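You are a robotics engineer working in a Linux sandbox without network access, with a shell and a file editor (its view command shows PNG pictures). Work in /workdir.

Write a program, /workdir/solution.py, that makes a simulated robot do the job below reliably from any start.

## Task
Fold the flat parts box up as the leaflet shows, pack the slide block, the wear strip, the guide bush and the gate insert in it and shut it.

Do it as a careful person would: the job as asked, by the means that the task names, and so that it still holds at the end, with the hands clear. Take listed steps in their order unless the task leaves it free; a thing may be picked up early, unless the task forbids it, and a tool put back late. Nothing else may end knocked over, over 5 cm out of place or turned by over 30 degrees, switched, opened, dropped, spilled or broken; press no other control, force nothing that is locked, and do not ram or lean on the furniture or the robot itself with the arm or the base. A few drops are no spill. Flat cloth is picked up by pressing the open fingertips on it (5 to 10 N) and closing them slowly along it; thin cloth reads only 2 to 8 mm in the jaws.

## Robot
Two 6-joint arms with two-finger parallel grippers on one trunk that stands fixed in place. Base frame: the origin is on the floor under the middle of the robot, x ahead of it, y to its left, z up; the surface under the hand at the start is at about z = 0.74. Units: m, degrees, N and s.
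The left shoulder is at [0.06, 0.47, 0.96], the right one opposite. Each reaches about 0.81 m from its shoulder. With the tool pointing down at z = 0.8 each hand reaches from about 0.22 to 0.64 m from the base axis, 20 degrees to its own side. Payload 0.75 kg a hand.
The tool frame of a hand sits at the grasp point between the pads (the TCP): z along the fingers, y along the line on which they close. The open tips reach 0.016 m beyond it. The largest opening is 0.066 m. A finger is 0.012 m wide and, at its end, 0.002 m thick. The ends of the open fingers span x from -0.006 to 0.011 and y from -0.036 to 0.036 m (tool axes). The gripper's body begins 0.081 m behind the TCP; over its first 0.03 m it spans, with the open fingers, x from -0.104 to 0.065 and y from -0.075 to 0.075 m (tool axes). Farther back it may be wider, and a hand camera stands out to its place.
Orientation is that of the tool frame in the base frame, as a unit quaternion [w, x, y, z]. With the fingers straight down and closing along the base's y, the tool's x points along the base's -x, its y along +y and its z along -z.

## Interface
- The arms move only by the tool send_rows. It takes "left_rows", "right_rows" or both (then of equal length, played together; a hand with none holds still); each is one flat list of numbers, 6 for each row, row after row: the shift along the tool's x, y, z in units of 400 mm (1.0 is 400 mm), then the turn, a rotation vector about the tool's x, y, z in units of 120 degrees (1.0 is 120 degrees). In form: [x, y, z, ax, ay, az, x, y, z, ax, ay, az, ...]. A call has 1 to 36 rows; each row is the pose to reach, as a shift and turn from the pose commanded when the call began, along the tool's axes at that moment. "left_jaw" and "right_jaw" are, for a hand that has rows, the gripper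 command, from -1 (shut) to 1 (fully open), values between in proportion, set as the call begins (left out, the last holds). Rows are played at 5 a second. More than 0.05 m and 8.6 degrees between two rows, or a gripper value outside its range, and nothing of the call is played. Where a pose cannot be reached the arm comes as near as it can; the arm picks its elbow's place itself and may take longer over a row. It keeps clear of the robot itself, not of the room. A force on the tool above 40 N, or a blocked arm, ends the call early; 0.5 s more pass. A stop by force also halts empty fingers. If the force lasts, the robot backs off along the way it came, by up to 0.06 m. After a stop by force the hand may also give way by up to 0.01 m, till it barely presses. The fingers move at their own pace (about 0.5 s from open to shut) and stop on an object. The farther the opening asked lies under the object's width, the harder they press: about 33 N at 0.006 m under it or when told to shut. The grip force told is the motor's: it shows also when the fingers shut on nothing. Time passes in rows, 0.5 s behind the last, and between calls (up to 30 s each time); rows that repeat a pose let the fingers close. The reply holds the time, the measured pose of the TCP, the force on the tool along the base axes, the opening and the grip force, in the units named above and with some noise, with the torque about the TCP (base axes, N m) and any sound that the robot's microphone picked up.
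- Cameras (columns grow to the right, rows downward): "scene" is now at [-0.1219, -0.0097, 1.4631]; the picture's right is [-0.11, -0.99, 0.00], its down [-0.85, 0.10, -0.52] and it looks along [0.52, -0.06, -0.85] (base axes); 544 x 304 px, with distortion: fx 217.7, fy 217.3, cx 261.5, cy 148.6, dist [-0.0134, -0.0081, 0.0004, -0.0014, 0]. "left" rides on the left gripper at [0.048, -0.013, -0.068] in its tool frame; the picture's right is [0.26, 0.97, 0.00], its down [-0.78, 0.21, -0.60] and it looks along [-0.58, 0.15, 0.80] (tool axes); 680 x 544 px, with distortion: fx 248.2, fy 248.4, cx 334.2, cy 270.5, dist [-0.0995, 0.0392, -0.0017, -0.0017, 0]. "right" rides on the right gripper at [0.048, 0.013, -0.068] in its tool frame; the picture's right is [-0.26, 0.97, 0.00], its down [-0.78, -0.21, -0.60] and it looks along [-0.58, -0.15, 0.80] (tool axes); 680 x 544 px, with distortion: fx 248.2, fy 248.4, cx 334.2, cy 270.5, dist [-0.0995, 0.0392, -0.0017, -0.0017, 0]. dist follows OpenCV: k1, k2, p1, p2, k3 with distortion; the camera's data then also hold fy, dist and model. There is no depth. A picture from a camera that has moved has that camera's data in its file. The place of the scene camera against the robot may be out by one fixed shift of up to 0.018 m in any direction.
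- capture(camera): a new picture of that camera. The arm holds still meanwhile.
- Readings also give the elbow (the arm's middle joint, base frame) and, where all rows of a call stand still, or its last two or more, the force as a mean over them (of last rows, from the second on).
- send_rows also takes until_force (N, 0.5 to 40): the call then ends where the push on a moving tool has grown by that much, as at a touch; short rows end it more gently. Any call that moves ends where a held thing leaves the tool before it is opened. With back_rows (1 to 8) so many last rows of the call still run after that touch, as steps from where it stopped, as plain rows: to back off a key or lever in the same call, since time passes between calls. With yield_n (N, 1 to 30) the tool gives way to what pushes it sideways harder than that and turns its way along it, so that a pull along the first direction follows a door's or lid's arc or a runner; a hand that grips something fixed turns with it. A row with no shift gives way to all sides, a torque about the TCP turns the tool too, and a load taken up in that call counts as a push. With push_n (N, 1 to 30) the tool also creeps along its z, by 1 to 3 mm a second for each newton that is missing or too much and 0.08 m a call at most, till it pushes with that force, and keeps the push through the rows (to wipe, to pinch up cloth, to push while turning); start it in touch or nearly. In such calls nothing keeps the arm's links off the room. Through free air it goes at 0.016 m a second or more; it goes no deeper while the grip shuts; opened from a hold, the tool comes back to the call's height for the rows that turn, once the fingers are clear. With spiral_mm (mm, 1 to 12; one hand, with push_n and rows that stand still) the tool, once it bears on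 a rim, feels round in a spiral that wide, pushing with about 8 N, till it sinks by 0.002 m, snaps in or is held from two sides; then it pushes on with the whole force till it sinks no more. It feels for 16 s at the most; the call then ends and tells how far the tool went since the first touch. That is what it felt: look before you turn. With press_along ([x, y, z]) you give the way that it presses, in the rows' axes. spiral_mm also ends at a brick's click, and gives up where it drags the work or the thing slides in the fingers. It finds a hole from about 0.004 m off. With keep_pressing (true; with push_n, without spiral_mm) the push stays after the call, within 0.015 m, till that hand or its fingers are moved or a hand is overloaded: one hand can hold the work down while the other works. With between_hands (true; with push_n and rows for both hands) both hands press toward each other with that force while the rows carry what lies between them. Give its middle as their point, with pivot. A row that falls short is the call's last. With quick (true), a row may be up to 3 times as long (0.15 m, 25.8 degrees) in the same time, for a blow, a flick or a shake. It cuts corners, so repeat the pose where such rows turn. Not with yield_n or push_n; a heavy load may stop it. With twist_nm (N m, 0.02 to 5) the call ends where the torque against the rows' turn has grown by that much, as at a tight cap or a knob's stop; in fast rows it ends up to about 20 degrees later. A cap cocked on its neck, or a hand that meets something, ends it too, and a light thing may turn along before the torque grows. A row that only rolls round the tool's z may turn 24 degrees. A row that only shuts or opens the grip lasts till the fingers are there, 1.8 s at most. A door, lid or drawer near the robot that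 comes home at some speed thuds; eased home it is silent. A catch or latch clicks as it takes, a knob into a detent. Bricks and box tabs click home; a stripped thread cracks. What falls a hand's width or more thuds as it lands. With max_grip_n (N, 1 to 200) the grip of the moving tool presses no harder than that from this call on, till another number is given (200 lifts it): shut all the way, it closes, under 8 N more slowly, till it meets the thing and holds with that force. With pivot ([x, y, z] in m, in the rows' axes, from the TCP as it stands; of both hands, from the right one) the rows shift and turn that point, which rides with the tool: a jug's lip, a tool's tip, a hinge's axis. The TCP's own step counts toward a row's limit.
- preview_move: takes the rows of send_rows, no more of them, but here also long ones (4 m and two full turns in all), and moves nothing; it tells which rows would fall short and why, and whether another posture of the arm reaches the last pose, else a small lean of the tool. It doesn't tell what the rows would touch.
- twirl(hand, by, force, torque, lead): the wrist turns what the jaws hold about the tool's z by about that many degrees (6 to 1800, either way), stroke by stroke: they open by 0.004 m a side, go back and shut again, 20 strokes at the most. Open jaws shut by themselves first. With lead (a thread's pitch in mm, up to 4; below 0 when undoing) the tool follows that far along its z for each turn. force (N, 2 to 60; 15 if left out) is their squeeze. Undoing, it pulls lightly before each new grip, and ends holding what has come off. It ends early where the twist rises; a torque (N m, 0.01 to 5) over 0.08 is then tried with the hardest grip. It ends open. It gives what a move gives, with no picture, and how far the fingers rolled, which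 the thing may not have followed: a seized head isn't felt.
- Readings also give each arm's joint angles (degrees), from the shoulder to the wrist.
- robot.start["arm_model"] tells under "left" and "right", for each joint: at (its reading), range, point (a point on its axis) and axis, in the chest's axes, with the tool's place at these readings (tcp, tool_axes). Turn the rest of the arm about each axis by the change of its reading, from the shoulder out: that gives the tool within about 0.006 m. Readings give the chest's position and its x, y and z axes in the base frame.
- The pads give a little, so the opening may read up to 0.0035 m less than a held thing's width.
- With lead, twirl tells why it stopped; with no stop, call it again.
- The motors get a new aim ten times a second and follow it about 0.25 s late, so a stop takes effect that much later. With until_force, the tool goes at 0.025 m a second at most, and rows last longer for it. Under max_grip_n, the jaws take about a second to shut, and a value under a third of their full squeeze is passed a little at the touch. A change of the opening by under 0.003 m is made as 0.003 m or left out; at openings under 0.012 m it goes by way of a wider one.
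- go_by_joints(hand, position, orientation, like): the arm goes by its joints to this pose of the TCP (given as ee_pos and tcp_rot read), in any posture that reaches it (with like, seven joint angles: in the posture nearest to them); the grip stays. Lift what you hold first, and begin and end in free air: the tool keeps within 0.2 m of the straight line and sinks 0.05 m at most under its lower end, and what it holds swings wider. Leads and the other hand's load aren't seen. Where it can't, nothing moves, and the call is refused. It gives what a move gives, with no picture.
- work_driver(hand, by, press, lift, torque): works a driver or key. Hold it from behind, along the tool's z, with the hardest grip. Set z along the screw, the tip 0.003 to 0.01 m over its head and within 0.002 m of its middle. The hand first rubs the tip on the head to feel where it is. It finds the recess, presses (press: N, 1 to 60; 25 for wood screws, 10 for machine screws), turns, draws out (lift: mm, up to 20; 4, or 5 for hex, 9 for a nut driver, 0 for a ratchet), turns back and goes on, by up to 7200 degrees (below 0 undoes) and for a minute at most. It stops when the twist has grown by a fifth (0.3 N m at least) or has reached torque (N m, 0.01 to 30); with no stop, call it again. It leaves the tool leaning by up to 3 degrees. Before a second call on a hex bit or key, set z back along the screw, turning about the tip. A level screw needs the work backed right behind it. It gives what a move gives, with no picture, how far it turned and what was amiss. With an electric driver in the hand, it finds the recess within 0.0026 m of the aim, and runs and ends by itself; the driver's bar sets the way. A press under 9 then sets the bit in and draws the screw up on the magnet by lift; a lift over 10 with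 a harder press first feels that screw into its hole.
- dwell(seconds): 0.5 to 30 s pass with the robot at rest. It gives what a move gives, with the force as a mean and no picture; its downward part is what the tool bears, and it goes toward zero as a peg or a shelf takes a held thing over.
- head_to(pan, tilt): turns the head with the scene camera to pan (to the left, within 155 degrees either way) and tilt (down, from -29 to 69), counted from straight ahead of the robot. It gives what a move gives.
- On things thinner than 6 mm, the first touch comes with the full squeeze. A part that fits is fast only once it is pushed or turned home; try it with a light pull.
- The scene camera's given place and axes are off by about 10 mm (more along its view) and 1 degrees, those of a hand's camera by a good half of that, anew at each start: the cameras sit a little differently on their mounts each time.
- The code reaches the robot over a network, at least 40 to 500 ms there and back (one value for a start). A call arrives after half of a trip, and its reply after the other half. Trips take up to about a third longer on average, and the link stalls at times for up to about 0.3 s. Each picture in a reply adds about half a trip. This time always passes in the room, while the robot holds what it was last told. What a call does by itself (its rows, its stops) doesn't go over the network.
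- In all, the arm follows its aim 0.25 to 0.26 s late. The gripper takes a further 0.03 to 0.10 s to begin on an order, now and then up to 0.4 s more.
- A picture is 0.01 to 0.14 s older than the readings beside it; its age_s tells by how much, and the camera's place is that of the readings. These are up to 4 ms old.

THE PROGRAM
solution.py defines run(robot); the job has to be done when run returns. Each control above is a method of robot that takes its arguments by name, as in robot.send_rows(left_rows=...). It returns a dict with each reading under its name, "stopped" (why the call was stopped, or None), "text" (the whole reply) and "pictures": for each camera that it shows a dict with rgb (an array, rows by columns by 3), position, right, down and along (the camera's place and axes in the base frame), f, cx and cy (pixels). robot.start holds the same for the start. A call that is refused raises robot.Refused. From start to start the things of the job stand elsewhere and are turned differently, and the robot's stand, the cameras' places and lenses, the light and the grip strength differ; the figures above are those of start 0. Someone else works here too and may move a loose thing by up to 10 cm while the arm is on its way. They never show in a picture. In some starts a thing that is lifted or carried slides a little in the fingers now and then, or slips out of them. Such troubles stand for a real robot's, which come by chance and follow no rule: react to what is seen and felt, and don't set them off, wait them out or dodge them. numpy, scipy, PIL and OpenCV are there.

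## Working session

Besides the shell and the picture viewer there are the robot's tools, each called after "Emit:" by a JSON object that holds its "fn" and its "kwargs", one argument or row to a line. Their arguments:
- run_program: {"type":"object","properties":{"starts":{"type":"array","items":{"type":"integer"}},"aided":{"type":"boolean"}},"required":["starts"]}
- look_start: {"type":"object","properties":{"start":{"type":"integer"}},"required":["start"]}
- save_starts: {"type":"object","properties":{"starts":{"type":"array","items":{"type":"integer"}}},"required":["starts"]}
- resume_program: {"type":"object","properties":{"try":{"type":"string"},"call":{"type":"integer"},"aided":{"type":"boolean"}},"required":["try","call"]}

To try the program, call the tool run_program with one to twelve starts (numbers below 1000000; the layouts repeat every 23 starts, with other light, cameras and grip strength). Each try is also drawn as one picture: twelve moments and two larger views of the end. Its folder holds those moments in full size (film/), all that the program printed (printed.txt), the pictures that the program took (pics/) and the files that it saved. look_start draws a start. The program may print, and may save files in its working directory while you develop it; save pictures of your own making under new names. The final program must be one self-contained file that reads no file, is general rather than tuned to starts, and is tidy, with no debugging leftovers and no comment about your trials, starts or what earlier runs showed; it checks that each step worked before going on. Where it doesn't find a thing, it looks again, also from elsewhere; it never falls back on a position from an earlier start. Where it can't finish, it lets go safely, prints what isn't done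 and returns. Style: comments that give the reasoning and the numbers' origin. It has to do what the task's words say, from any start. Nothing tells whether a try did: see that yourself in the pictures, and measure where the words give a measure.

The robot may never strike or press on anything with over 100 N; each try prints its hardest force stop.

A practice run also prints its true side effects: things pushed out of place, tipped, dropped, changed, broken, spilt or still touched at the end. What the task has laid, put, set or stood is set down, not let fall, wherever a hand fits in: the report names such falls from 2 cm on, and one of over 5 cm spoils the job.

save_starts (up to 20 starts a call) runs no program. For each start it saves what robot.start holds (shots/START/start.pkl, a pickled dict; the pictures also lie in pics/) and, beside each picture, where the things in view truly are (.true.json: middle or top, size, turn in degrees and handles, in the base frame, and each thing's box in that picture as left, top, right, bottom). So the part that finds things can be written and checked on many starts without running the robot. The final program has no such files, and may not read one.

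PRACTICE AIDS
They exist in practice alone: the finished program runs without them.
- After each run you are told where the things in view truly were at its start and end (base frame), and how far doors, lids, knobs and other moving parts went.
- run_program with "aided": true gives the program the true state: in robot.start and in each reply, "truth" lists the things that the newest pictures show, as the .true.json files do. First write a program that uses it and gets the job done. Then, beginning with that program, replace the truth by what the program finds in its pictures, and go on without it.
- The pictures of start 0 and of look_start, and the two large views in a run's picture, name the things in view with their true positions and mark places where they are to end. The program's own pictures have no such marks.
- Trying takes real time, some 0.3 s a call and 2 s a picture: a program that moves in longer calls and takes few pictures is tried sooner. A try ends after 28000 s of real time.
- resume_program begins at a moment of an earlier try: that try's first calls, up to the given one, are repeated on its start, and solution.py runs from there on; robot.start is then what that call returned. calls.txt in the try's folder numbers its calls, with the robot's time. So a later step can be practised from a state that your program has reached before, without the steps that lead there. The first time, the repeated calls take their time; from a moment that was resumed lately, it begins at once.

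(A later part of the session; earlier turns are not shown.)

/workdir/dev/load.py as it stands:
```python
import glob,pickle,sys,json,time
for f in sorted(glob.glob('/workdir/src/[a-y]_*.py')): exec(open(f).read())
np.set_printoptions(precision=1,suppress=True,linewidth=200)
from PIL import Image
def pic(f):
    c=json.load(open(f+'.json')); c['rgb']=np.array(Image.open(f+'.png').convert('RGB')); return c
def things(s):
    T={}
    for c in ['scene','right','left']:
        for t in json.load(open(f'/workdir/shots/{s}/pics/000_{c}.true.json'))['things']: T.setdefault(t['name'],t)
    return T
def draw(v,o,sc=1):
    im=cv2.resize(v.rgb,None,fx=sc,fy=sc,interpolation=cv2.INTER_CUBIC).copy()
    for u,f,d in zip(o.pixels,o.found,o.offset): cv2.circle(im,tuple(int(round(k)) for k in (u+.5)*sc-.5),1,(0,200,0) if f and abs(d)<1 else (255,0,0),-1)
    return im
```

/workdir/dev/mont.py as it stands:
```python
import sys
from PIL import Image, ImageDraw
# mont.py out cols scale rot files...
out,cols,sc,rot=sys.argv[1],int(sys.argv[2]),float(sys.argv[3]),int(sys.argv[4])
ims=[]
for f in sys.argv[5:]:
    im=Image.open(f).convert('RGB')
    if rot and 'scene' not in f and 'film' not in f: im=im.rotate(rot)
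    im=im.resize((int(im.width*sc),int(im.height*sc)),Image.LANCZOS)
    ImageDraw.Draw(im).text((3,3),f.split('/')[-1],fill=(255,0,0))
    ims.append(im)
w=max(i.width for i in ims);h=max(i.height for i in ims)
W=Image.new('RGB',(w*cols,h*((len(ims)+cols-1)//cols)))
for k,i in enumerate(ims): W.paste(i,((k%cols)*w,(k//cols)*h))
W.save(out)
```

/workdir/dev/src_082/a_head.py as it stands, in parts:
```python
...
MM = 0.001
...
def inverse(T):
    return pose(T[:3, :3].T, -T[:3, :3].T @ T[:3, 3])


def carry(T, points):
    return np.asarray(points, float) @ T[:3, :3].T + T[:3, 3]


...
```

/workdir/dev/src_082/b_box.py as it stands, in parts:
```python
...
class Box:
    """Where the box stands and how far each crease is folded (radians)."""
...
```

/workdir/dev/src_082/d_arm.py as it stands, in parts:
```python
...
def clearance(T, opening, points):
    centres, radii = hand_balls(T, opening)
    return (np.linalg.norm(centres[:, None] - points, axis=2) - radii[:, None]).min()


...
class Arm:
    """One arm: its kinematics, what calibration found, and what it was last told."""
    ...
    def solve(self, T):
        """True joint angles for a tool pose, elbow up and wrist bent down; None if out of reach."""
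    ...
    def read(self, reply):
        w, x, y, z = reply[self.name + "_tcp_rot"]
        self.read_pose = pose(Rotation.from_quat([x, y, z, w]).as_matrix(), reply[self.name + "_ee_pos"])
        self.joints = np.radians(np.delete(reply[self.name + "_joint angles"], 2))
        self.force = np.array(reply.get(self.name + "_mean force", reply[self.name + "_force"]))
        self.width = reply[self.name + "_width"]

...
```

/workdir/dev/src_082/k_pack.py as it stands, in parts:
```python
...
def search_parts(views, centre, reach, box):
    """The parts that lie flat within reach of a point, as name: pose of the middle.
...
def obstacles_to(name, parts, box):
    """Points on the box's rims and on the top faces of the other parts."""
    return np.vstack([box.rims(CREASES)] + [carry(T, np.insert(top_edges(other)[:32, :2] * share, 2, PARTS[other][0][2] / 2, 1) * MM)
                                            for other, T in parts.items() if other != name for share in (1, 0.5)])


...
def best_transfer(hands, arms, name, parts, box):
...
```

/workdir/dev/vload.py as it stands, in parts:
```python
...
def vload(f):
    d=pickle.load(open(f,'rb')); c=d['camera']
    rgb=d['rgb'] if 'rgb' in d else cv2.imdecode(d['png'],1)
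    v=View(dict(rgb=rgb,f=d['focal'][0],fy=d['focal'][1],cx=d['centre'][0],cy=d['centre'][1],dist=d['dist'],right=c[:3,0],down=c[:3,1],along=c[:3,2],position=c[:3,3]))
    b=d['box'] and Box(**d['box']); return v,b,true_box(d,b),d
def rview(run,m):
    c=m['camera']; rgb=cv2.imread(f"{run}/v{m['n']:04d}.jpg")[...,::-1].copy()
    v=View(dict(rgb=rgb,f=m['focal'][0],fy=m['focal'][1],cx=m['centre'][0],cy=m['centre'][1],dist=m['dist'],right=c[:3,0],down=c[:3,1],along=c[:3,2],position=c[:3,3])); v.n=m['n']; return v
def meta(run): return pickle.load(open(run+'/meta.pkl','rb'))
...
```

```bash
cd /workdir && cat dev/dbg.py; cat /tmp/cases.py; cat dev/vload.py
```

```text
import pickle, time, json, base64, zlib, traceback
np.set_printoptions(precision=1,suppress=True,linewidth=200)
LOG=open('log.txt','w')
def log(*a,**k): print(*a,file=LOG,**k); LOG.flush()
SHORT={'right side':'RS','left side':'LS','back wall':'BW','front wall':'FW','wall top':'WT','inner wall':'IW','right back ear':'RBE','left back ear':'LBE','right front ear':'RFE','left front ear':'LFE','lid':'LID','lid flap':'FLAP','right lid wing':'RW','left lid wing':'LW'}
TRUE={'right side':'right side','left side':'left side','back wall':'back','front wall':'front','wall top':'top','inner wall':'inner','right back ear':'right back ear','left back ear':'left back ear','right front ear':'right front ear','left front ear':'left front ear','lid':'lid','lid flap':'flap','right lid wing':'right wing','left lid wing':'left wing'}
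ABB={TRUE[k]:v for k,v in SHORT.items()}
def tstr(r):
    o=[]
    T={t['name'].replace('flat parts box','').strip():t for t in r.get('truth') or []}
    if '' in T: t=T['']; o.append('[%.0f %.0f %.0f y%d t%s]'%(*(np.array(t['centre'])*1000),t['yaw'],t['tilt']))
    o+=['%s=%d'%(SHORT[n],round(T[n]['now'])) for n in SHORT if n in T and abs(T[n]['now'])>1.5]
    return ' '.join(o)
def true_box(r,old=None):
    T={t['name'].replace('flat parts box','').strip():t for t in r.get('truth') or []}
    if '' not in T: return old
    t=T['']; yaw=t['yaw']*DEG
    f=dict(old.folds) if old else {}
    f.update({TRUE[n]:t['now']*DEG for n,t in T.items() if n in TRUE})
    return Box(T['']['centre'][0],T['']['centre'][1],yaw,f)
class Count:
    def __init__(s,r,n=0): s.r=r; s.n=n; s.start=r.start; s.Refused=r.Refused; s.truth=r.start; s.all={}; s.aided=bool(r.start.get('truth'))
    def __getattr__(s,k):
        f=getattr(s.r,k)
        def g(**kw):
            try: r=f(**kw)
            except s.Refused as e: log('   REFUSED',k,str(e)[:200]); raise
            s.n+=1
            if r.get('truth') and k=='capture': s.truth=r; s.all.update({t['name']:t for t in r['truth']})
            for x in r.get('text','').split('\n'):
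                if any(k in x.lower() for k in ('click','sound','heard','thud','crack')): log('   SOUND',s.n,x[:200])
            return r
        return g
def inbox(box,p): return carry(inverse(box.frame),p)/MM
def fing(a,box,side=-1): return 'B%s A%s w%.1f'%(inbox(box,carry(a.tool,finger(-side,a.width)))[1:],inbox(box,carry(a.tool,finger(side,a.width)))[1:],a.width/MM)
def bstr(b): return '[%.1f %.1f y%.1f] '%(b.x/MM,b.y/MM,b.yaw/DEG)+' '.join('%s=%d'%(SHORT[k],round(b.folds[n]/DEG)) for k,n in TRUE.items() if abs(b.folds[n])>1.5*DEG)
def bdict(b): return b and dict(x=b.x,y=b.y,yaw=b.yaw,folds=dict(b.folds))
META=[]; FITS=[]; JOB=[None]
def keep(H,v,cam):
    v.n=H.robot.n; cv2.imwrite('v%04d.jpg'%v.n,v.rgb[...,::-1],[cv2.IMWRITE_JPEG_QUALITY,94,cv2.IMWRITE_JPEG_SAMPLING_FACTOR,cv2.IMWRITE_JPEG_SAMPLING_FACTOR_444])
    META.append(dict(n=v.n,cam=cam,focal=v.focal,centre=v.centre,dist=v.dist,camera=v.camera,truth=H.robot.truth.get('truth'),box=JOB[0] and bdict(JOB[0].box)))
def dump(job): pickle.dump(dict(views=META,fits=FITS,off=getattr(job,'off',None)),open('meta.pkl','wb'))
VERBOSE=[False]; PEEK=[True]; LAST=None; CK={}
def peek(H,arm):
    if not (H.robot.aided and PEEK[0]): return ''
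    H.robot.capture(camera=arm.name); return tstr(H.robot.truth)
def tips(f,what):
    a=f.arm; o=[]
    for sd in (-f.side,f.side):
        p=carry(a.tool,finger(sd,a.width))-f.pin; o.append('(%.1f %.1f)'%((p@f.out-f.inset)/MM,(p[2]+CARD)/MM))
    log('    .',what,'A',o[0],'B',o[1],'w %.1f g %.1f'%(a.width/MM,f.hands.reply[a.name+'_grasp_force']),a.force,peek(f.hands,a) if VERBOSE[0] else '')
def calibrated(job):
    t=true_box(job.hands.robot.truth)
    job.off=np.array([job.box.x-t.x,job.box.y-t.y,0]) if t else np.zeros(3); log('OFF',job.off/MM,'scene err',job.scene_error[:3,3]/MM,rotvec_of(job.scene_error[:3,:3])/DEG)
def judged(job,box,outcomes,least):
    R=job.hands.robot; t=true_box(dict(truth=list(R.all.values())),box) if R.aided else None
    unsure=outcomes[0]
    FITS.append(dict(views=[v.n for v in job.views[-3:] if hasattr(v,'n')],prior=bdict(job.box),unsure=unsure,outcomes=outcomes,got=bdict(box),fit=box.fit,true=bdict(t)))
    doubt=' doubt %.1f'%(box.doubt/DEG) if unsure else ''
    if t is None or t is box: log('  seen',R.n,'fit %.2f'%box.fit+doubt,'|',bstr(box) if unsure else bstr(box).split(']')[0]+']'); return box
    t=t.changed(shift=job.off); e=np.array([box.x-t.x,box.y-t.y])/MM; de={n:(box.folds[n]-t.folds[n])/DEG for n in CREASES}
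    bad=np.hypot(*e)>12 or abs(wrap(box.yaw-t.yaw))>4*DEG or max(map(abs,de.values()))>10
    log('  seen',R.n,'fit %.2f'%box.fit+doubt,'err %.0f %.0f %.0f'%(*e,wrap(box.yaw-t.yaw)/DEG),' '.join('%s%+d'%(ABB[n],d) for n,d in de.items() if abs(d)>3.5),'WRONG' if bad else '','|',bstr(t) if unsure or bad else bstr(t).split(']')[0]+']')
    return box
def news(r): return ' / '.join(x for x in r['text'].split('\n') if x and not x.startswith(('left_','right_','time:','chest ','head pan','left joints allow','right joints allow')))[:230]
def checkpoint(job,what):
    H=job.hands; k=[w for w,_ in job.steps()].index(what); log('STEP',k,what,'call',H.robot.n,'t=%.0f'%H.reply['time'],'real %.0f'%(time.time()-T0))
    if job.bench is None: return
    d=dict(step=k,n=H.robot.n,key=np.r_[H.left.joints,H.right.joints],arms=[{**vars(a),'goal':vars(a.goal)} for a in H.arms],box=bdict(job.box),bare=np.packbits(job.bench.distance>0),
           more={k:v for k,v in vars(job).items() if k not in ('hands','box','bench','views')},all=H.robot.all)
    open('step%02d.ck'%k,'wb').write(zlib.compress(pickle.dumps(d))); dump(job)
T0=time.time()
def begin(job,robot):
    JOB[0]=job; H=job.hands; H.robot=Count(robot)
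    if robot.start['time']<1: return job,0
    key=np.r_[H.left.joints,H.right.joints]
    d=min((pickle.loads(zlib.decompress(base64.b64decode(c))) for c in CK.values()),key=lambda d:np.abs(d['key']-key).max()); log('resumed, key off %.2f deg'%(np.abs(d['key']-key).max()/DEG))
    H.robot.n=d['n']; H.robot.all=d['all']
    for a,v in zip(H.arms,d['arms']): vars(a).update(v); a.goal=Push(**v['goal'])
    vars(job).update(d['more']); job.box=Box(**d['box']); job.bench=Bench.__new__(Bench)
    bare=np.unpackbits(d['bare'])[:len(MAP_X)*len(MAP_Y)].reshape(len(MAP_X),-1)
    job.bench.distance=(cv2.distanceTransform(bare,cv2.DIST_L2,5)-cv2.distanceTransform(1-bare,cv2.DIST_L2,5))*GRID
    job.views=[H.look(H.right)]
    return job,d['step']
def finish(job,left):
    H=job.hands; H.robot.capture(camera='scene'); log('END','DONE' if not left else 'FAILED','t=%.0f'%H.reply['time'],'real %.0f'%(time.time()-T0),tstr(H.robot.truth)); dump(job)
def hand_gap(H):
    (a,ra),(b,rb)=[hand_balls(x.tool,x.width) for x in H.arms]
    return (np.linalg.norm(a[:,None]-b,axis=2)-ra[:,None]-rb).min()
def parted(job,seen):
    A=job.hands.robot.all; o=[]
    for n,T in seen.items():
        e='' if n not in A else ' e%.0f z%.0f'%(np.linalg.norm((T[:3,3]-job.off-A[n]['centre'])[:2])/MM,(T[2,3]-A[n]['centre'][2])/MM)
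        o.append('%s %.2f [%.0f %.0f %.0f]%s'%(n.split()[1],scores[n],*inbox(job.box,T[:3,3]),e))
    log('  parts',job.hands.robot.n,' | '.join(o))
exec(open('/workdir/dev/vload.py').read())
import glob
CASES=[]
for run in sorted(glob.glob('/workdir/runs/082_*')):
    if run.endswith('115'): continue
    M=meta(run); V={m['n']:m for m in M['views']}; ns=[]
    for l in open(run+'/log.txt'):
        m=re.match(r'  parts (\d+)',l)
        if m: ns.append(int(m[1]))
        elif l.startswith('PACK FAILED'):
            t=eval(l[l.index('{'):]); CASES.append(dict(run=run,name=t['name'],t=t,p=np.array(t['centre'])+M['off'],ms=[V[n] for n in ns],off=M['off'])); ns=[]
        else: ns=[]
if __name__=='__main__':
    tiles=[]
    for k,c in enumerate(CASES):
        row=[]
        vs=[rview(c['run'],m) for m in c['ms']]
        vs=[v for v in vs if (np.abs(v.project(c['p'])-[340,272])<[300,230]).all()]
        vs.sort(key=lambda v:np.linalg.norm(v.camera[:3,3]-c['p'])+(0 if not_robot(v)[tuple(v.project(c['p']).astype(int)[::-1])] else 1))
        for v in vs[:3]:
            u=v.project(c['p']); im=cv2.getRectSubPix(v.rgb,(90,90),tuple(map(float,u))); row.append(cv2.resize(im,(150,150),interpolation=cv2.INTER_CUBIC))
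        row+=[np.zeros((150,150,3),np.uint8)]*(3-len(row)); row=np.hstack(row)
        cv2.putText(row,'%d %s %s t%s'%(k,c['run'][-3:],c['name'][5:],c['t']['tilt']),(2,12),0,0.45,(255,0,0),1); tiles.append(row)
        print(k,c['run'][-3:],c['name'],c['t']['tilt'],c['p']/MM,len(c['ms']),len(vs))
    while len(tiles)%3: tiles.append(0*tiles[0])
    save('/tmp/m.png',np.vstack([np.hstack(tiles[i:i+3]) for i in range(0,len(tiles),3)]))
exec(open('/workdir/dev/load.py').read())
import os
def log(*a): pass
_d=open('/workdir/dev/dbg.py').read().replace("LOG=open('log.txt','w')","LOG=open('/dev/null','w')"); exec(_d)
def vload(f):
    d=pickle.load(open(f,'rb')); c=d['camera']
    rgb=d['rgb'] if 'rgb' in d else cv2.imdecode(d['png'],1)
    v=View(dict(rgb=rgb,f=d['focal'][0],fy=d['focal'][1],cx=d['centre'][0],cy=d['centre'][1],dist=d['dist'],right=c[:3,0],down=c[:3,1],along=c[:3,2],position=c[:3,3]))
    b=d['box'] and Box(**d['box']); return v,b,true_box(d,b),d
def rview(run,m):
    c=m['camera']; rgb=cv2.imread(f"{run}/v{m['n']:04d}.jpg")[...,::-1].copy()
    v=View(dict(rgb=rgb,f=m['focal'][0],fy=m['focal'][1],cx=m['centre'][0],cy=m['centre'][1],dist=m['dist'],right=c[:3,0],down=c[:3,1],along=c[:3,2],position=c[:3,3])); v.n=m['n']; return v
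def meta(run): return pickle.load(open(run+'/meta.pkl','rb'))
def overlay(v,box,k=1):
    im=cv2.resize(v.rgb,None,fx=k,fy=k,interpolation=cv2.INTER_CUBIC); o=Outline(v,box); o.snap(2)
    for p,f,d in zip(o.pixels,o.found,o.offset): cv2.circle(im,tuple(int(a) for a in (p+.5)*k),1,(0,255,0) if f and abs(d)<1.2 else (255,0,0),-1)
    return im
def save(f,im): cv2.imwrite(f,im[...,::-1])
def fitcases(pattern):
    import glob
    for run in sorted(glob.glob('/workdir/runs/'+pattern)):
        M=meta(run); V={m['n']:m for m in M['views']}
        for f in M['fits']:
            if f['true'] and f['views']: yield run,f,(lambda run=run,f=f,V=V:[rview(run,V[n]) for n in f['views']]),Box(**f['prior']),Box(**f['got']),Box(**f['true']).changed(shift=M['off'])
```

```bash
cd /workdir && cat src/g_follow.py && python3 dev/show.py 082:117 17 17 | cut -c1-260 | tail -30
```

```text
# ---------------------------------------------------------------- following the box
def refine(views, box, free, reaches=(8, 5, 3, 2), panels=PANELS, unsure=()):
    """Fit the box's place and the named creases to the white borders in the views."""
    spread = np.r_[10 * MM, 10 * MM, 4 * DEG, [(8 if n in unsure else 2) * DEG for n in free],
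                   np.tile([0.7 * MM] * 3 + [0.25 * DEG] * 3, len(views))]
    x = np.zeros(len(spread))

    def unpack(x):
        folds = {name: box.folds[name] + change for name, change in zip(free, x[3:])}
        return box.changed(folds, x[:3]), [c @ nudge(n) for c, n in zip(cameras, x[3 + len(free):].reshape(-1, 6))]

    def misfits(x):
        moved, nudged = unpack(x)
        poses = moved.panel_poses()
        return np.concatenate([o.misfit(poses, c) for o, c in zip(outlines, nudged)])

    cameras = [view.camera for view in views]
    for reach in reaches:
        moved, nudged = unpack(x)
        outlines = [Outline(view, moved, camera, panels) for view, camera in zip(views, nudged)]
        for outline in outlines:
            outline.snap(reach)
        for _ in range(2):
            # Neighbouring border points share their errors, so each counts as a 2 px measurement.
            weights = 0.5 / np.hypot(1, misfits(x) * 3 / reach)
            x, covariance = least_squares(lambda x: np.r_[misfits(x) * weights, x / spread], x, 1)
    moved, _ = unpack(x)
    good = np.concatenate([o.found for o in outlines]) & (np.abs(misfits(x)) < 1.2)
    # A newest picture that disagrees with older ones means that the box has been moved in between.
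    newest = good[len(good) - len(outlines[-1].found):]
    moved.fit = min(good.mean(), newest.mean() + 0.15 if len(newest) > 40 else 1) if len(good) > 40 else 0.0
    moved.support = good.sum() - 1.5 * (~good).sum()
    moved.doubt = max([np.sqrt(covariance[3 + k, 3 + k]) for k, name in enumerate(free) if name in unsure], default=0)
    moved.outlines = outlines  #DBG
    return moved


def border_score(view, outline, pixels, width):
    """Sum of the steps in brightness across supposed borders."""
    level = view.log_pale[width]
    step = view.sample(level, pixels - width * outline.normals) - view.sample(level, pixels + width * outline.normals)
    return np.sum(np.clip(step, -0.4, 0.4) * view.shows(pixels))


def follow(views, box, outcome, slack):
    """Find the box again near where it was. An outcome gives, for the creases that have changed, degrees or a range of them."""
    unsure = {name: angles for name, angles in outcome.items() if isinstance(angles, tuple)}
    box = box.changed({name: angle * DEG for name, angle in outcome.items() if name not in unsure})
    known = [n for n in PANELS if not any(n in family(name) for name in unsure)]
    outlines = [Outline(view, box, panels=known) for view in views]

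    def place_score(shift):
        move = box.changed(shift=shift).frame @ inverse(box.frame)
        return sum(border_score(v, o, v.project(carry(move, o.points)), 4) for v, o in zip(views, outlines))

    shifts = np.arange(-slack, slack + MM, 4 * MM)
    turns = np.arange(-slack, slack + MM, 5 * MM) * 6
    places, starts = sorted(((dx, dy, da) for dx in shifts for dy in shifts for da in turns), key=place_score), []
    # The box has many parallel edges, so the coarse search's best place may be a false one.
    while places and len(starts) < 3:
        starts.append(places[-1])
        places = [place for place in places if np.hypot(*np.subtract(place, starts[-1])[:2]) > 5 * MM]
    box = max((refine(views, box.changed(shift=start), [], (8, 5, 3), known) for start in starts), key=lambda fitted: fitted.support)

    def likeliest(start, name, count):
        """The angles at which the panel's borders show best. Borders that should show and do not count against."""
        trials = [start.changed({name: angle * DEG}) for angle in range(unsure[name][0], unsure[name][1] + 1, 2)]
        outlines = [[Outline(view, trial, panels=family(name)) for view in views] for trial in trials]
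        score = np.array([sum(border_score(o.view, o, o.pixels, 2) - 0.05 * len(o.pixels) for o in each) for each in outlines])
        peaks = [k for k in np.argsort(-score) if score[k] >= score[max(k - 2, 0):k + 3].max()]
        return [trials[k] for k in peaks[:count]]

    trials = [box]
    for name in unsure:
        trials = [trial for start in trials for trial in likeliest(start, name, 4 if len(trials) == 1 else 1)]
    free = [n for n in CREASES if n in unsure or abs(box.folds[n]) > 3 * DEG]
    return max((refine(views, trial, free, (4, 3, 2), unsure=unsure) for trial in trials), key=lambda fitted: fitted.support)
== 082_start117
STEP 17 shut the lid call 1150 t=1753 real 3127
 shut
 [-3. 0 -0]
 pinch [3 -3 -1] 48.9
 pinch [4 -3 -1] 45.0
 pinch [5 -4 -0] 40.0
 pinch [6. -5 -1] 36.4
 pinch [7 -7 -1. ] 29.6
 [8. -6 -2] [-5. -10 2]
 [7 -5 -7. ] [-5 -10 9]
 pinch [8 -5 1] 26.8
 [8 -5 -0] [-5. -10 2]
 [8 -6 -2. ] [-4 -9 4]
 [9 -7 -3] [-3 -8 5]
 [4 -4 -7]
 seen 1192 fit 0.74 doubt 1 err -0 1 -0 FLAP+18 RBE-3 WRONG | [321 -117 y-149] BW=51 RBE=86 LBE=86 LID=51 FLAP=38
 seen 1195 fit 0.76 doubt 1 err -0 1 -0 FLAP+19 RBE-3 WRONG | [321 -117 y-149]
 seen 1204 fit 0.80 doubt 0 err 0 -0 -0 BW+35 LID+41 FLAP+47 RBE-3 WRONG | [321 -117 y-149]
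END DONE t=1899 real 3553 [328 -116 741 y-149 t0] RS=89 BW=51 RBE=86 LBE=86 LID=51 FLAP=38 RW=89 LW=88
```

```bash
cd /workdir && python3 dev/show.py 082:115 13 17 | cut -c1-240 | tail -45; python3 dev/show.py 082:116 17 17 | cut -c1-240 | head -30; grep -h "letting go" runs/082_11[56]/printed.txt runs/082_120/printed.txt
```

```text
 parts 957
 parts 960 insert 0.84 [-82 -47 10] e10 z-10
 parts 963 insert 0.70 [-81 -52 10] e7 z-10
 slide to [330 -100 y-155] R
 route room -65 of -35
 MISHAP the right hand cannot reach [0 0 0]
 seen 969 fit 0.12 err -36 181 154 WRONG | [463 -89 y23]
 seen 972 fit 0.16 err -47 210 161 WRONG | [463 -89 y23]
 seen 981 fit 0.12 err -43 189 160 WRONG | [463 -89 y23]
 seen 981 fit 0.17 doubt 8 err -38 199 150 BW+24 RFE-8 RBE-27 RW-8 LFE-15 LBE-29 LW+13 WRONG | [463 -89 y23]
 search 0.48
 seen 992 fit 0.15 err -42 217 160 WRONG | [463 -89 y23]
 seen 992 fit 0.16 doubt 5 err -44 207 147 BW+20 FLAP+3 RFE-30 RBE-14 LFE-28 LBE-32 WRONG | [463 -89 y23]
PACK FAILED gate insert the box cannot be made out {'name': 'gate insert', 'centre': [0.503, 0.14, 0.76], 'size': [0.034, 0.034, 0.017], 'yaw': 160.0, 'tilt': 0, 'foot_top_z': [0.752, 0.769]
STEP 17 shut the lid call 992 t=1563 real 2982
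 slide to [330 -100 y-155] R
 route room -62 of -29
 MISHAP the right hand cannot reach [0 0 0]
 seen 997 fit 0.15 err -38 188 159 WRONG | [463 -89 y23]
 seen 1000 fit 0.14 err -38 188 158 WRONG | [463 -89 y23]
 seen 1009 fit 0.12 err -55 193 171 WRONG | [463 -89 y23]
 seen 1009 fit 0.16 doubt 8 err -38 194 151 BW+28 FLAP-8 RFE-8 RBE-29 RW-18 LFE-26 LBE-34 LW+20 WRONG | [463 -89 y23]
 search 0.47
 seen 1020 fit 0.15 err -41 217 160 WRONG | [463 -89 y23]
 seen 1020 fit 0.16 doubt 5 err -40 209 148 BW+3 FLAP+22 RFE-27 RBE-29 RW+15 LFE-20 LBE-34 WRONG | [463 -89 y23]
GAVE UP shut the lid the box cannot be made out Traceback (most recent call last):
 File "solution.py", line 2401, in run
 job.carry_out(to_do[0][1])
 ~~~~~~~~~~~~~^^^^^^^^^^^^^
 File "solution.py", line 2047, in carry_out
 return step()
 File "solution.py", line 2370, in shut
 self.stand(FOR_PACKING, lambda box: Lid(hands, hands.right, box).ease)
 ~~~~~~~~~~^^^^^^^^^^^^^^^^^^^^^^^^^^^^^^^^^^^^^^^^^^^^^^^^^^^^^^^^^^^^
 File "solution.py", line 2067, in stand
 self.attempt(slide)
 ~~~~~~~~~~~~^^^^^^^
 File "solution.py", line 2035, in attempt
 return self.look_over(outcomes, count, least)
 ~~~~~~~~~~~~~~^^^^^^^^^^^^^^^^^^^^^^^^
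 File "solution.py", line 1997, in look_over
 raise GiveUp("the box cannot be made out")
<run_path>.GiveUp: the box cannot be made out

END FAILED t=1653 real 3231 [472 -92 749 y23 t5] LS=90 FW=90 WT=79 IW=100 LFE=90 LID=-2 FLAP=56 RW=90 LW=92
== 082_start116
STEP 17 shut the lid call 1304 t=2031 real 3807
 shut
 [-5. 0 -2]
 pinch [4. -2 -1] 49.0
 pinch [4 -3 -1] 45.1
 pinch [5 -3 -1] 40.4
 pinch [5 -4 -1] 34.6
 pinch [7 -5 -0] 32.4
 [8 -4 -1] [-9 -15 1]
 [7 -4. -5] [-9 -17 8]
 [7 -4 -9] [-10. -17 13]
 STOP 1, the hardest at 40 N / stopped in row 5 (right hand): the held thing left the tool; 
 pinch [4 -8 -8] 25.4
 [2 -8 -10] [-8 -14 2. ]
 pinch [3 -7 -7] 22.7
 [2 -5 -11. ] [-7 -14 1]
 MISHAP the lid has come down on a wall
 seen 1347 fit 0.94 doubt 1 err 0 1 0 | [351 -97 y-159] BW=50 RBE=86 LBE=86 LID=43 LW=93
 shut
 [-0 -1 -3]
 pinch [-0 -1 0] 49.3
 pinch [0 -2 -0] 45.5
 pinch [1 -3. -1] 40.8
 pinch [2 -2 -0] 34.8
 pinch [4 -3 0] 32.0
 [4 -4 0] [-7 -12 1]
 [4 -4 -6] [-8 -15 10. ]
 STOP 1, the hardest at 40 N / stopped in row 4 (right hand): the held thing left the tool; 
 pinch [3 -7 -9] 26.8grep: runs/082_11[56]/printed.txt: No such file or directory
grep: runs/082_120/printed.txt: No such file or directory
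```

```bash
cd /workdir && ls runs/082_start115 | grep -v '^v0' | head -40; grep -h "letting go" -B2 runs/082_start11[56]/printed.txt runs/082_start120/printed.txt | head -40; grep -n "" runs/082_start115/log.txt | sed -n '/STEP 16/,/seen 969/p' | cut -c1-220
```

```text
calls.txt
film
film.png
log.txt
meta.pkl
pics
printed.txt
solution.py
step01.ck
step02.ck
step03.ck
step04.ck
step05.ck
step06.ck
step07.ck
step08.ck
step09.ck
step10.ck
step11.ck
step12.ck
step13.ck
step14.ck
step15.ck
step16.ck
step17.ck
v1000.jpg
v1003.jpg
v1006.jpg
v1009.jpg
v1011.jpg
v1014.jpg
v1017.jpg
v1020.jpg
mishap: a finger has come down on something beside the gate insert
mishap: the lid has come down on a wall
letting go: the right hand cannot reach [ 0.3 -0.   0.9]
letting go: the right hand cannot reach [ 0.3 -0.   0.9]
letting go: the right hand cannot reach [ 0.3 -0.   0.9]
--
mishap: sabotage
mishap: sabotage
letting go: the right hand cannot reach [ 0.4 -0.   0.9]
letting go: the right hand cannot reach [ 0.4 -0.   0.9]
letting go: the right hand cannot reach [ 0.4 -0.   0.9]
282:STEP 16 pack the gate insert call 924 t=1451 real 2630
283:  parts 927 insert 0.81 [-80 -56 10] e3 z-10
284:  parts 930 
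285:  parts 933 strip 0.84 [6 -96 20] e0 z0
286:  parts 936 strip 0.87 [7 -95 20] e1 z0
287:  parts 939 insert 0.78 [-81 -55 10] e4 z-10
288:  parts 942 
289:  parts 945 block 0.78 [36 229 10] e2 z-3
290:  parts 948 
291:  parts 951 block 0.77 [36 220 21] e7 z8
292:  parts 954 strip 0.87 [5 -99 20] e3 z0
293:  parts 957 
294:  parts 960 insert 0.84 [-82 -47 10] e10 z-10
295:  parts 963 insert 0.70 [-81 -52 10] e7 z-10
296: slide to [330.0 -100.0 y-155.0] R
297:   route room -65 of -35
298:  MISHAP the right hand cannot reach [0.3 0.1 0.9]
299:  seen 969 fit 0.12 err -36 181 154  WRONG | [463.7 -89.2 y23.0] RS=89 LS=90 BW=24 FW=90 WT=79 IW=100 RBE=81 LBE=83 RFE=90 LFE=90 LID=-2 FLAP=56 RW=90 LW=92
```

```bash
cd /workdir && grep -n "" runs/082_start115/log.txt | sed -n '/STEP 15/,/STEP 16/p' | cut -c1-220; cat runs/082_start115/printed.txt | tail -20
```

```text
269:STEP 15 pack the guide bush call 889 t=1378 real 2483
270:  parts 893 
271:  parts 896 strip 0.84 [7 -96 20] e1 z0
272:  parts 899 strip 0.87 [7 -95 20] e1 z0
273:  parts 902 insert 0.77 [-82 -55 10] e5 z-10
274:  parts 905 block 0.78 [41 220 21] e8 z8
275:  parts 908 
276:  parts 911 block 0.77 [37 220 21] e6 z8
277:  parts 914 strip 0.87 [5 -99 20] e3 z0
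278:  parts 917 
279:  parts 920 insert 0.84 [-81 -49 10] e9 z-10
280:  parts 923 
281:PACK FAILED guide bush the left hand finds no place to look from {'name': 'guide bush', 'centre': [0.387, 0.091, 0.761], 'size': [0.036, 0.036, 0.018], 'yaw': 160.0, 'tilt': 0, 'foot_top_z': [0.752, 0.77]}
282:STEP 16 pack the gate insert call 924 t=1451 real 2630
mishap: sabotage
mishap: sabotage
mishap: a finger has come down on something beside the slide block
mishap: the right hand cannot reach [0.3 0.1 0.9]
mishap: the right hand cannot reach [0.3 0.1 0.9]
mishap: the right hand cannot reach [0.3 0.1 0.9]
Stopped: the box cannot be made out. Not done: shut the lid.
```

View /workdir/runs/082_start115/film.png

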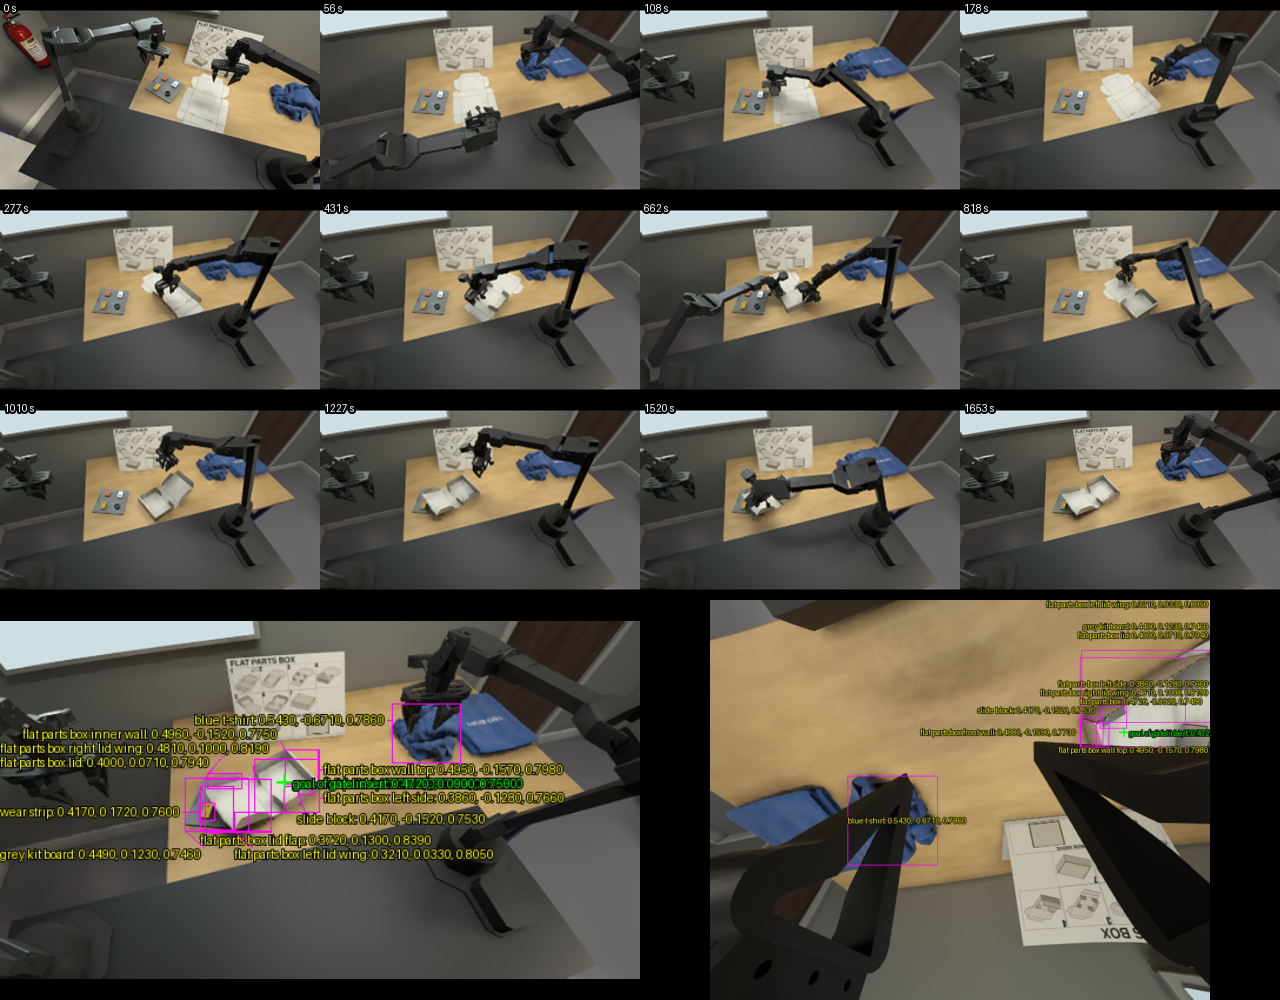

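```bash
cd /workdir && grep -n "" runs/082_start115/log.txt | sed -n '/STEP 12/,/STEP 14/p' | cut -c1-220 | head -70
```

```text
203:STEP 12 raise the back wall call 663 t=975 real 1553
204: lift
205:  seen 666 fit 0.96 err 1 -0 0   | [334.7 -150.2 y-159.0]
206:   grip 2.0 [ 0.7  1.  -0. ]      [-0.9  3.3  2.9] gap 111
207:      [-1.5  2.2 -0.9] gap 42
208:      [-1.1 -0.2  0.8] gap 106
209:  seen 689 fit 0.95 doubt 1.7 err 1 -1 0   | [333.7 -146.2 y-159.0] RS=89 LS=89 BW=31 FW=90 WT=79 IW=100 RBE=83 LBE=83 RFE=90 LFE=90 FLAP=56 RW=90 LW=92
210:STEP 13 pack the slide block call 689 t=1014 real 1609
211:  parts 693 strip 0.84 [-186 -273 20] e0 z0 | bush 0.76 [-129 -208 21] e1 z0 | insert 0.76 [-254 -212 20] e0 z0
212:  parts 696 strip 0.83 [-185 -272 20] e1 z0 | insert 0.75 [-254 -212 20] e0 z0 | bush 0.74 [-129 -208 21] e1 z0
213:  parts 699 block 0.84 [-198 -147 21] e1 z0 | insert 0.79 [-255 -212 20] e1 z0
214:  parts 702 block 0.83 [-198 -147 21] e1 z0 | insert 0.77 [-254 -212 20] e0 z0 | strip 0.76 [-185 -271 20] e2 z0
215:  parts 706 insert 0.84 [-252 -213 20] e3 z0 | block 0.74 [-194 -148 21] e3 z0
216:   right ease 8 room 0 w 50 lean 28
217:   width 49.6 [1.  1.2 1.2]
218:  DROP slide block row 9 of 21 from [-120.6  -70.4  102.6] to [-131.6  -73.9    9. ] tilt 0 [0.439, -0.033, 0.749]
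219:  MISHAP sabotage
220:  seen 728 fit 0.93 err 1 -1 0   | [333.7 -146.2 y-159.0]
221:  parts 732 block 0.79 [-131 -74 10] e1 z1 | bush 0.77 [-128 -207 21] e2 z0
222:  parts 735 block 0.82 [-131 -74 10] e1 z1 | bush 0.76 [-129 -206 21] e2 z0 | insert 0.75 [-253 -211 20] e2 z0 | strip 0.71 [-183 -268 20] e6 z0
223:  parts 738 block 0.86 [-132 -73 10] e1 z1
224:   left ease 3 room 2 w 32 lean 34
225:   width 32.0 [-0.1  2.  -0.4]
226:  DROP slide block row 4 of 8 from [-77.  -24.7  98.5] to [-66.5 -31.7  12. ] tilt 180 [0.393, -0.096, 0.752]
227:  MISHAP sabotage
228:  seen 760 fit 0.93 err 0 -0 0   | [335.7 -147.2 y-158.0]
229:  parts 764 
230:  parts 767 strip 0.83 [-189 -271 20] e0 z0 | insert 0.76 [-257 -209 20] e0 z0 | bush 0.76 [-132 -207 21] e1 z0
231:  parts 770 strip 0.83 [-188 -271 20] e1 z0 | insert 0.75 [-256 -209 20] e1 z0 | bush 0.74 [-131 -207 21] e0 z0
232:  parts 773 insert 0.79 [-258 -209 20] e1 z0
233:  parts 776 bush 0.76 [-130 -206 21] e1 z0 | block 0.70 [-66 -32 10] e0 z-2
234:  parts 779 bush 0.77 [-130 -206 21] e2 z0 | block 0.73 [-67 -32 10] e1 z-2
235:  parts 783 block 0.89 [-65 -32 10] e1 z-2
236:   right ease 16 room 1 w 32 lean 28
237:  MISHAP a finger has come down on something beside the slide block
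238:  seen 797 fit 0.86 err 0 -1 0   | [363.7 -140.2 y-157.0]
239:  parts 801 bush 0.78 [-107 -209 21] e1 z0 | block 0.68 [-72 -32 10] e1 z-2
240:  parts 804 bush 0.78 [-107 -209 21] e1 z0 | block 0.68 [-72 -32 10] e1 z-2
241:  parts 808 block 0.88 [-71 -33 10] e1 z-2
242:   right ease 15 room 5 w 32 lean 22
243:   width 34.3 [-0.8 -0.4  0.2]
244:   carried 34.3 [ 0.7 -0.3  0.9]
245:   down 34.3 [ 0.  -0.9 -3.6] [-4.6 -4.2  3.7]
246:  parts 824 block 0.84 [-37 25 10] e1 z-3
247:  seen 830 fit 0.13 err -111 -54 -179 BW+3 WRONG | [463.7 -89.2 y23.0] RS=89 LS=90 BW=24 FW=90 WT=79 IW=100 RBE=81 LBE=83 RFE=90 LFE=90 LID=-2 FLAP=56 RW=90 LW=92
248:  seen 833 fit 0.11 err -59 -26 172  WRONG | [463.7 -89.2 y23.0] RS=89 LS=90 BW=24 FW=90 WT=79 IW=100 RBE=81 LBE=83 RFE=90 LFE=90 LID=-2 FLAP=56 RW=90 LW=92
249:  seen 842 fit 0.06 err -61 -55 -166  WRONG | [463.7 -89.2 y23.0] RS=89 LS=90 BW=24 FW=90 WT=79 IW=100 RBE=81 LBE=83 RFE=90 LFE=90 LID=-2 FLAP=56 RW=90 LW=92
250:  seen 842 fit 0.14 doubt 8.0 err -140 -25 165 BW+28 FLAP-16 RBE+27 RW-30 LFE+19 LBE-27 LW-9 WRONG | [463.7 -89.2 y23.0] RS=89 LS=90 BW=24 FW=90 WT=79 IW=100 RBE=81 LBE=83 RFE=90 LFE=90 LID=-2 FLAP=56 RW=90 LW=92
251:   search 0.46
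252:  seen 853 fit 0.13 err -43 225 158  WRONG | [463.7 -89.2 y23.0] RS=89 LS=90 BW=24 FW=90 WT=79 IW=100 RBE=81 LBE=83 RFE=90 LFE=90 LID=-2 FLAP=56 RW=90 LW=92
253:  seen 853 fit 0.22 doubt 7.9 err -37 200 154 BW+23 FLAP-16 RFE-27 RBE-14 RW-24 LFE-32 LBE-31 LW+29 WRONG | [463.7 -89.2 y23.0] RS=89 LS=90 BW=24 FW=90 WT=79 IW=100 RBE=81 LBE=83 RFE=90 LFE=90 LID=-2 FLAP=56 RW=90 LW
254:PACK FAILED slide block the box cannot be made out {'name': 'slide block', 'centre': [0.417, -0.152, 0.753], 'size': [0.05, 0.032, 0.018], 'yaw': -67.0, 'tilt': 175, 'foot_top_z': [0.743, 0.764]}
255:STEP 14 pack the wear strip call 853 t=1286 real 2209
```

```bash
cd /workdir && sed -n '820,832p' runs/082_start115/calls.txt | cut -c1-330; python3 dev/mont.py /tmp/m.png 3 0.6 0 runs/082_start115/v0824.jpg runs/082_start115/v0827.jpg runs/082_start115/v0830.jpg; python3 - <<'E'
exec(open('/workdir/dev/vload.py').read())
M=meta('runs/082_start115')
a=Arm('right')
for m in M['views']:
    if 806<=m['n']<=830:
        T=m['camera']@inverse(a.mount); print(m['n'],m['cam'],T[:3,3]/MM,T[:3,2]*100,np.degrees(a.solve(T)))
E
```

```text
820 1220.1 s send_rows
821 1221.1 s send_rows
822 1223.1 s send_rows
823 1224.1 s send_rows
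824 1224.2 s capture
825 1226.2 s go_by_joints
826 1227.0 s send_rows
827 1227.0 s capture
828 1228.6 s go_by_joints
829 1229.4 s send_rows
830 1229.4 s capture
831 1233.8 s go_by_joints
832 1234.6 s send_rows
808 right [414.3 -93.1 841.3] [-16.5  34.7 -92.3] [38.5 36.9 80.5 25.7 59.9 90.3]
824 right [ 410.2 -139.2  864. ] [ 15.3 -34.5 -92.6] [ 51.3  38.2  73.2 -19.9  79.8 -56.5]
827 right [ 381.4 -192.1  991.4] [  -0.5   -0.4 -100. ] [40.8 13.8 85.   0.  81.6 -9. ]
830 right [ 327.4 -148.6  985.9] [ 17.5 -18.6 -96.7] [ 57.   14.4  86.5 -14.5  82.9  29.8]
```

View /tmp/m.png

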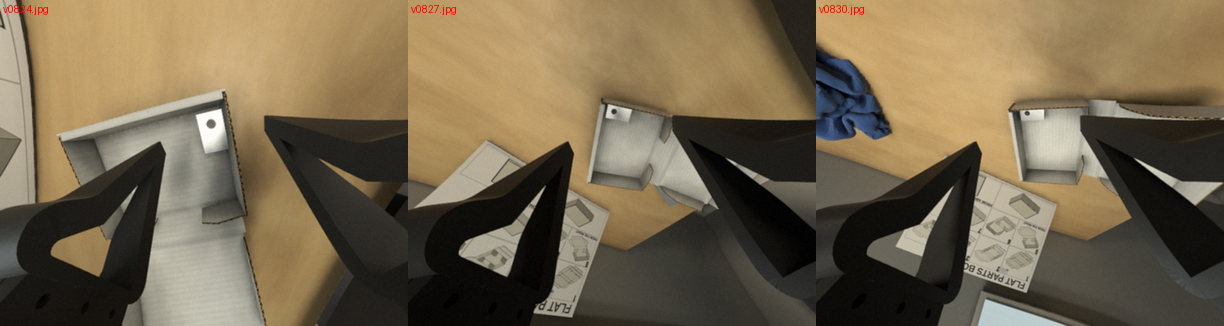

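```bash
cd /workdir && cat dev/load.py; sed -n 1,150p src/b_box.py | sed -n '1,110p'; python3 - <<'E'
exec(open('/workdir/dev/vload.py').read())
run='runs/082_start115'; M=meta(run); V={m['n']:m for m in M['views']}
box=Box(**V[808]['box']); v=rview(run,V[808])
seen=search_parts([v],carry(box.frame,[-0.07,-0.03,0]),0.1,box); T=seen['slide block']; L=inverse(box.frame)@T; print(L[:3,3]/MM,L[:3,0]*100)
class H: pass
t=best_transfer(H(),[Arm('right')],'slide block',seen,box); ob=obstacles_to('slide block',seen,box)
P=inverse(box.frame)@t.pick; print(t.room/MM,t.opening/MM,P[:3,3]/MM,P[:3,:3]*100,[clearance(t.pick,w*MM,ob)/MM for w in (32,37,42,47,52)])
E
```

```text
import glob,pickle,sys,json,time
for f in sorted(glob.glob('/workdir/src/[a-y]_*.py')): exec(open(f).read())
np.set_printoptions(precision=1,suppress=True,linewidth=200)
from PIL import Image
def pic(f):
    c=json.load(open(f+'.json')); c['rgb']=np.array(Image.open(f+'.png').convert('RGB')); return c
def things(s):
    T={}
    for c in ['scene','right','left']:
        for t in json.load(open(f'/workdir/shots/{s}/pics/000_{c}.true.json'))['things']: T.setdefault(t['name'],t)
    return T
def draw(v,o,sc=1):
    im=cv2.resize(v.rgb,None,fx=sc,fy=sc,interpolation=cv2.INTER_CUBIC).copy()
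    for u,f,d in zip(o.pixels,o.found,o.offset): cv2.circle(im,tuple(int(round(k)) for k in (u+.5)*sc-.5),1,(0,200,0) if f and abs(d)<1 else (255,0,0),-1)
    return im

# ---------------------------------------------------------------- the box
# Box axes: origin on the table under the floor's middle, X to the box's right, Y toward the
# lid. The die-cut outline (mm) was measured on rectified pictures of the flat blank.
CARD = 2.8 * MM


def both_sides(points):
    """Whole outline from its right half."""
    return points + [(-x, y) for x, y in points[::-1]]


# name: parent, direction away from the crease, the crease's distance along it, convex pieces
PANELS = {
    "floor": (None, None, 0, [both_sides([(91.4, -71.4), (91.4, 71.4)])]),
    "front": ("floor", -Y, 71.4, [both_sides([(91.8, -120.4), (91.8, -71.4)])]),
    "top": ("front", -Y, 120.4, [both_sides([(87.7, -127.4), (87.7, -120.4)])]),
    "inner": ("top", -Y, 127.4, [both_sides([(84.6, -172.5), (87.7, -127.4)])] + [
        [(s * 34, -175.4), (s * 66, -175.4), (s * 68, -172.5), (s * 32, -172.5)] for s in (1, -1)]),
    "back": ("floor", Y, 71.4, [both_sides([(91.4, 71.4), (91.4, 120.4)])]),
    "lid": ("back", Y, 120.4, [both_sides([(87, 120.4), (87, 253.2)])]),
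    "flap": ("lid", Y, 253.2, [both_sides([(81, 253.2), (71, 294)])]),
}
SIDES = {"right": 1, "left": -1}
for _name, _s in SIDES.items():
    for _panel, _parent, _out, _crease, _outline in (
        ("side", "floor", _s * X, 91.4, [(91.4, -68.1), (140.7, -68.1), (140.7, 68.1), (91.4, 68.1)]),
        ("front ear", _name + " side", -Y, 68,
         [(94.5, -127.2), (128.6, -127.2), (138.8, -107), (138.8, -68), (94.5, -68)]),
        ("back ear", _name + " side", Y, 68,
         [(94.5, 68), (138.8, 68), (138.8, 104.4), (128.8, 124), (94.5, 124)]),
        ("wing", "lid", _s * X, 87,
         [(87, 126), (96, 128.4), (106.4, 136.6), (117.3, 151.3), (127.8, 171), (127.8, 230.3), (87, 246.7)]),
    ):
        PANELS[f"{_name} {_panel}"] = (_parent, _out, _crease, [[(_s * x, y) for x, y in _outline]])
CREASES = list(PANELS)[1:]
SLOTS = [[(s * 31.8, -66.8), (s * 68.3, -66.8), (s * 68.3, -62.3), (s * 31.8, -62.3)] for s in (1, -1)]


def crease_line(name):
    """A point on a crease and its axis in the flat blank; a positive turn folds inward."""
    _, out, distance, _ = PANELS[name]
    return out * distance * MM + Z * CARD / 2, np.cross(out, Z)


class Box:
    """Where the box stands and how far each crease is folded (radians)."""

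    def __init__(self, x, y, yaw, folds=None):
        self.x, self.y, self.yaw = x, y, yaw
        self.folds = dict.fromkeys(CREASES, 0.0)
        self.folds.update(folds or {})

    def changed(self, folds=None, shift=(0, 0, 0)):
        return Box(self.x + shift[0], self.y + shift[1], self.yaw + shift[2], {**self.folds, **(folds or {})})

    @property
    def frame(self):
        return pose(turn(Z * self.yaw), (self.x, self.y, TABLE))

    def bent(self, **degrees):
        return self.changed({name.replace("_", " "): angle * DEG for name, angle in degrees.items()})

    def panel_poses(self):
        """For each panel, the motion that takes flat-blank coordinates to the base frame."""
        poses = {"floor": self.frame}
        for name in CREASES:
            point, axis = crease_line(name)
            poses[name] = poses[PANELS[name][0]] @ about(point, axis * self.folds[name])
        return poses

    def rims(self, panels=PANELS):
        poses = self.panel_poses()
        return np.vstack([carry(poses[name], RIMS[name][0]) for name in panels])


def blend(a, b, share):
    """A box part of the way from one state to another."""
    return a.changed({n: a.folds[n] + share * (b.folds[n] - a.folds[n]) for n in CREASES},
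                     share * np.array([b.x - a.x, b.y - a.y, wrap(b.yaw - a.yaw)]))


def panel_length(name):
    _, out, distance, pieces = PANELS[name]
    return (max(np.dot(corner, out[:2]) for corner in pieces[0]) - distance) * MM


def family(name):
    """A panel and all that hangs on it."""
    return [name] + [n for child in CREASES if PANELS[child][0] == name for n in family(child)]


def anticlockwise(outline):
    P = np.array(outline, float) * MM
    Q = np.roll(P, -1, 0)
    return P if np.sum(P[:, 0] * Q[:, 1] - P[:, 1] * Q[:, 0]) > 0 else P[::-1]


NOTHING, CUT, OUTER, WHITE = range(4)


def prism(name, outline):
    """Planes n.p <= d of a convex piece of card, and what each shows: a face, a fold or a cut edge."""
    P = anticlockwise(outline)
    E = np.roll(P, -1, 0) - P
    N = np.column_stack([E[:, 1], -E[:, 0], 0 * E[:, 0]]) / np.linalg.norm(E, axis=1)[:, None]
    creases = [PANELS[n][1:3] for n in CREASES if name in (n, PANELS[n][0])]
    creased = [any(abs(middle @ out[:2] / MM - distance) < 0.3 for out, distance in creases) for middle in P + E / 2]
    return np.vstack([Z, -Z, N]), np.r_[CARD, 0, np.sum(N[:, :2] * P, 1)], np.r_[WHITE, OUTER, np.where(creased, OUTER, CUT)]

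[-71.2 -32.8  10.4] [ 11.5 -99.3   0. ]
5.789247040032322 42.00000000000001 [-72.  -25.9  19. ] [[ 10.6 -99.3   4.3]
 [-92.1 -11.5 -37.2]
 [ 37.5   0.  -92.7]] [np.float64(-0.7716359090128976), np.float64(1.091744816841154), np.float64(3.091188699181239), np.float64(5.214703827467152), np.float64(7.423626448112373)]
```

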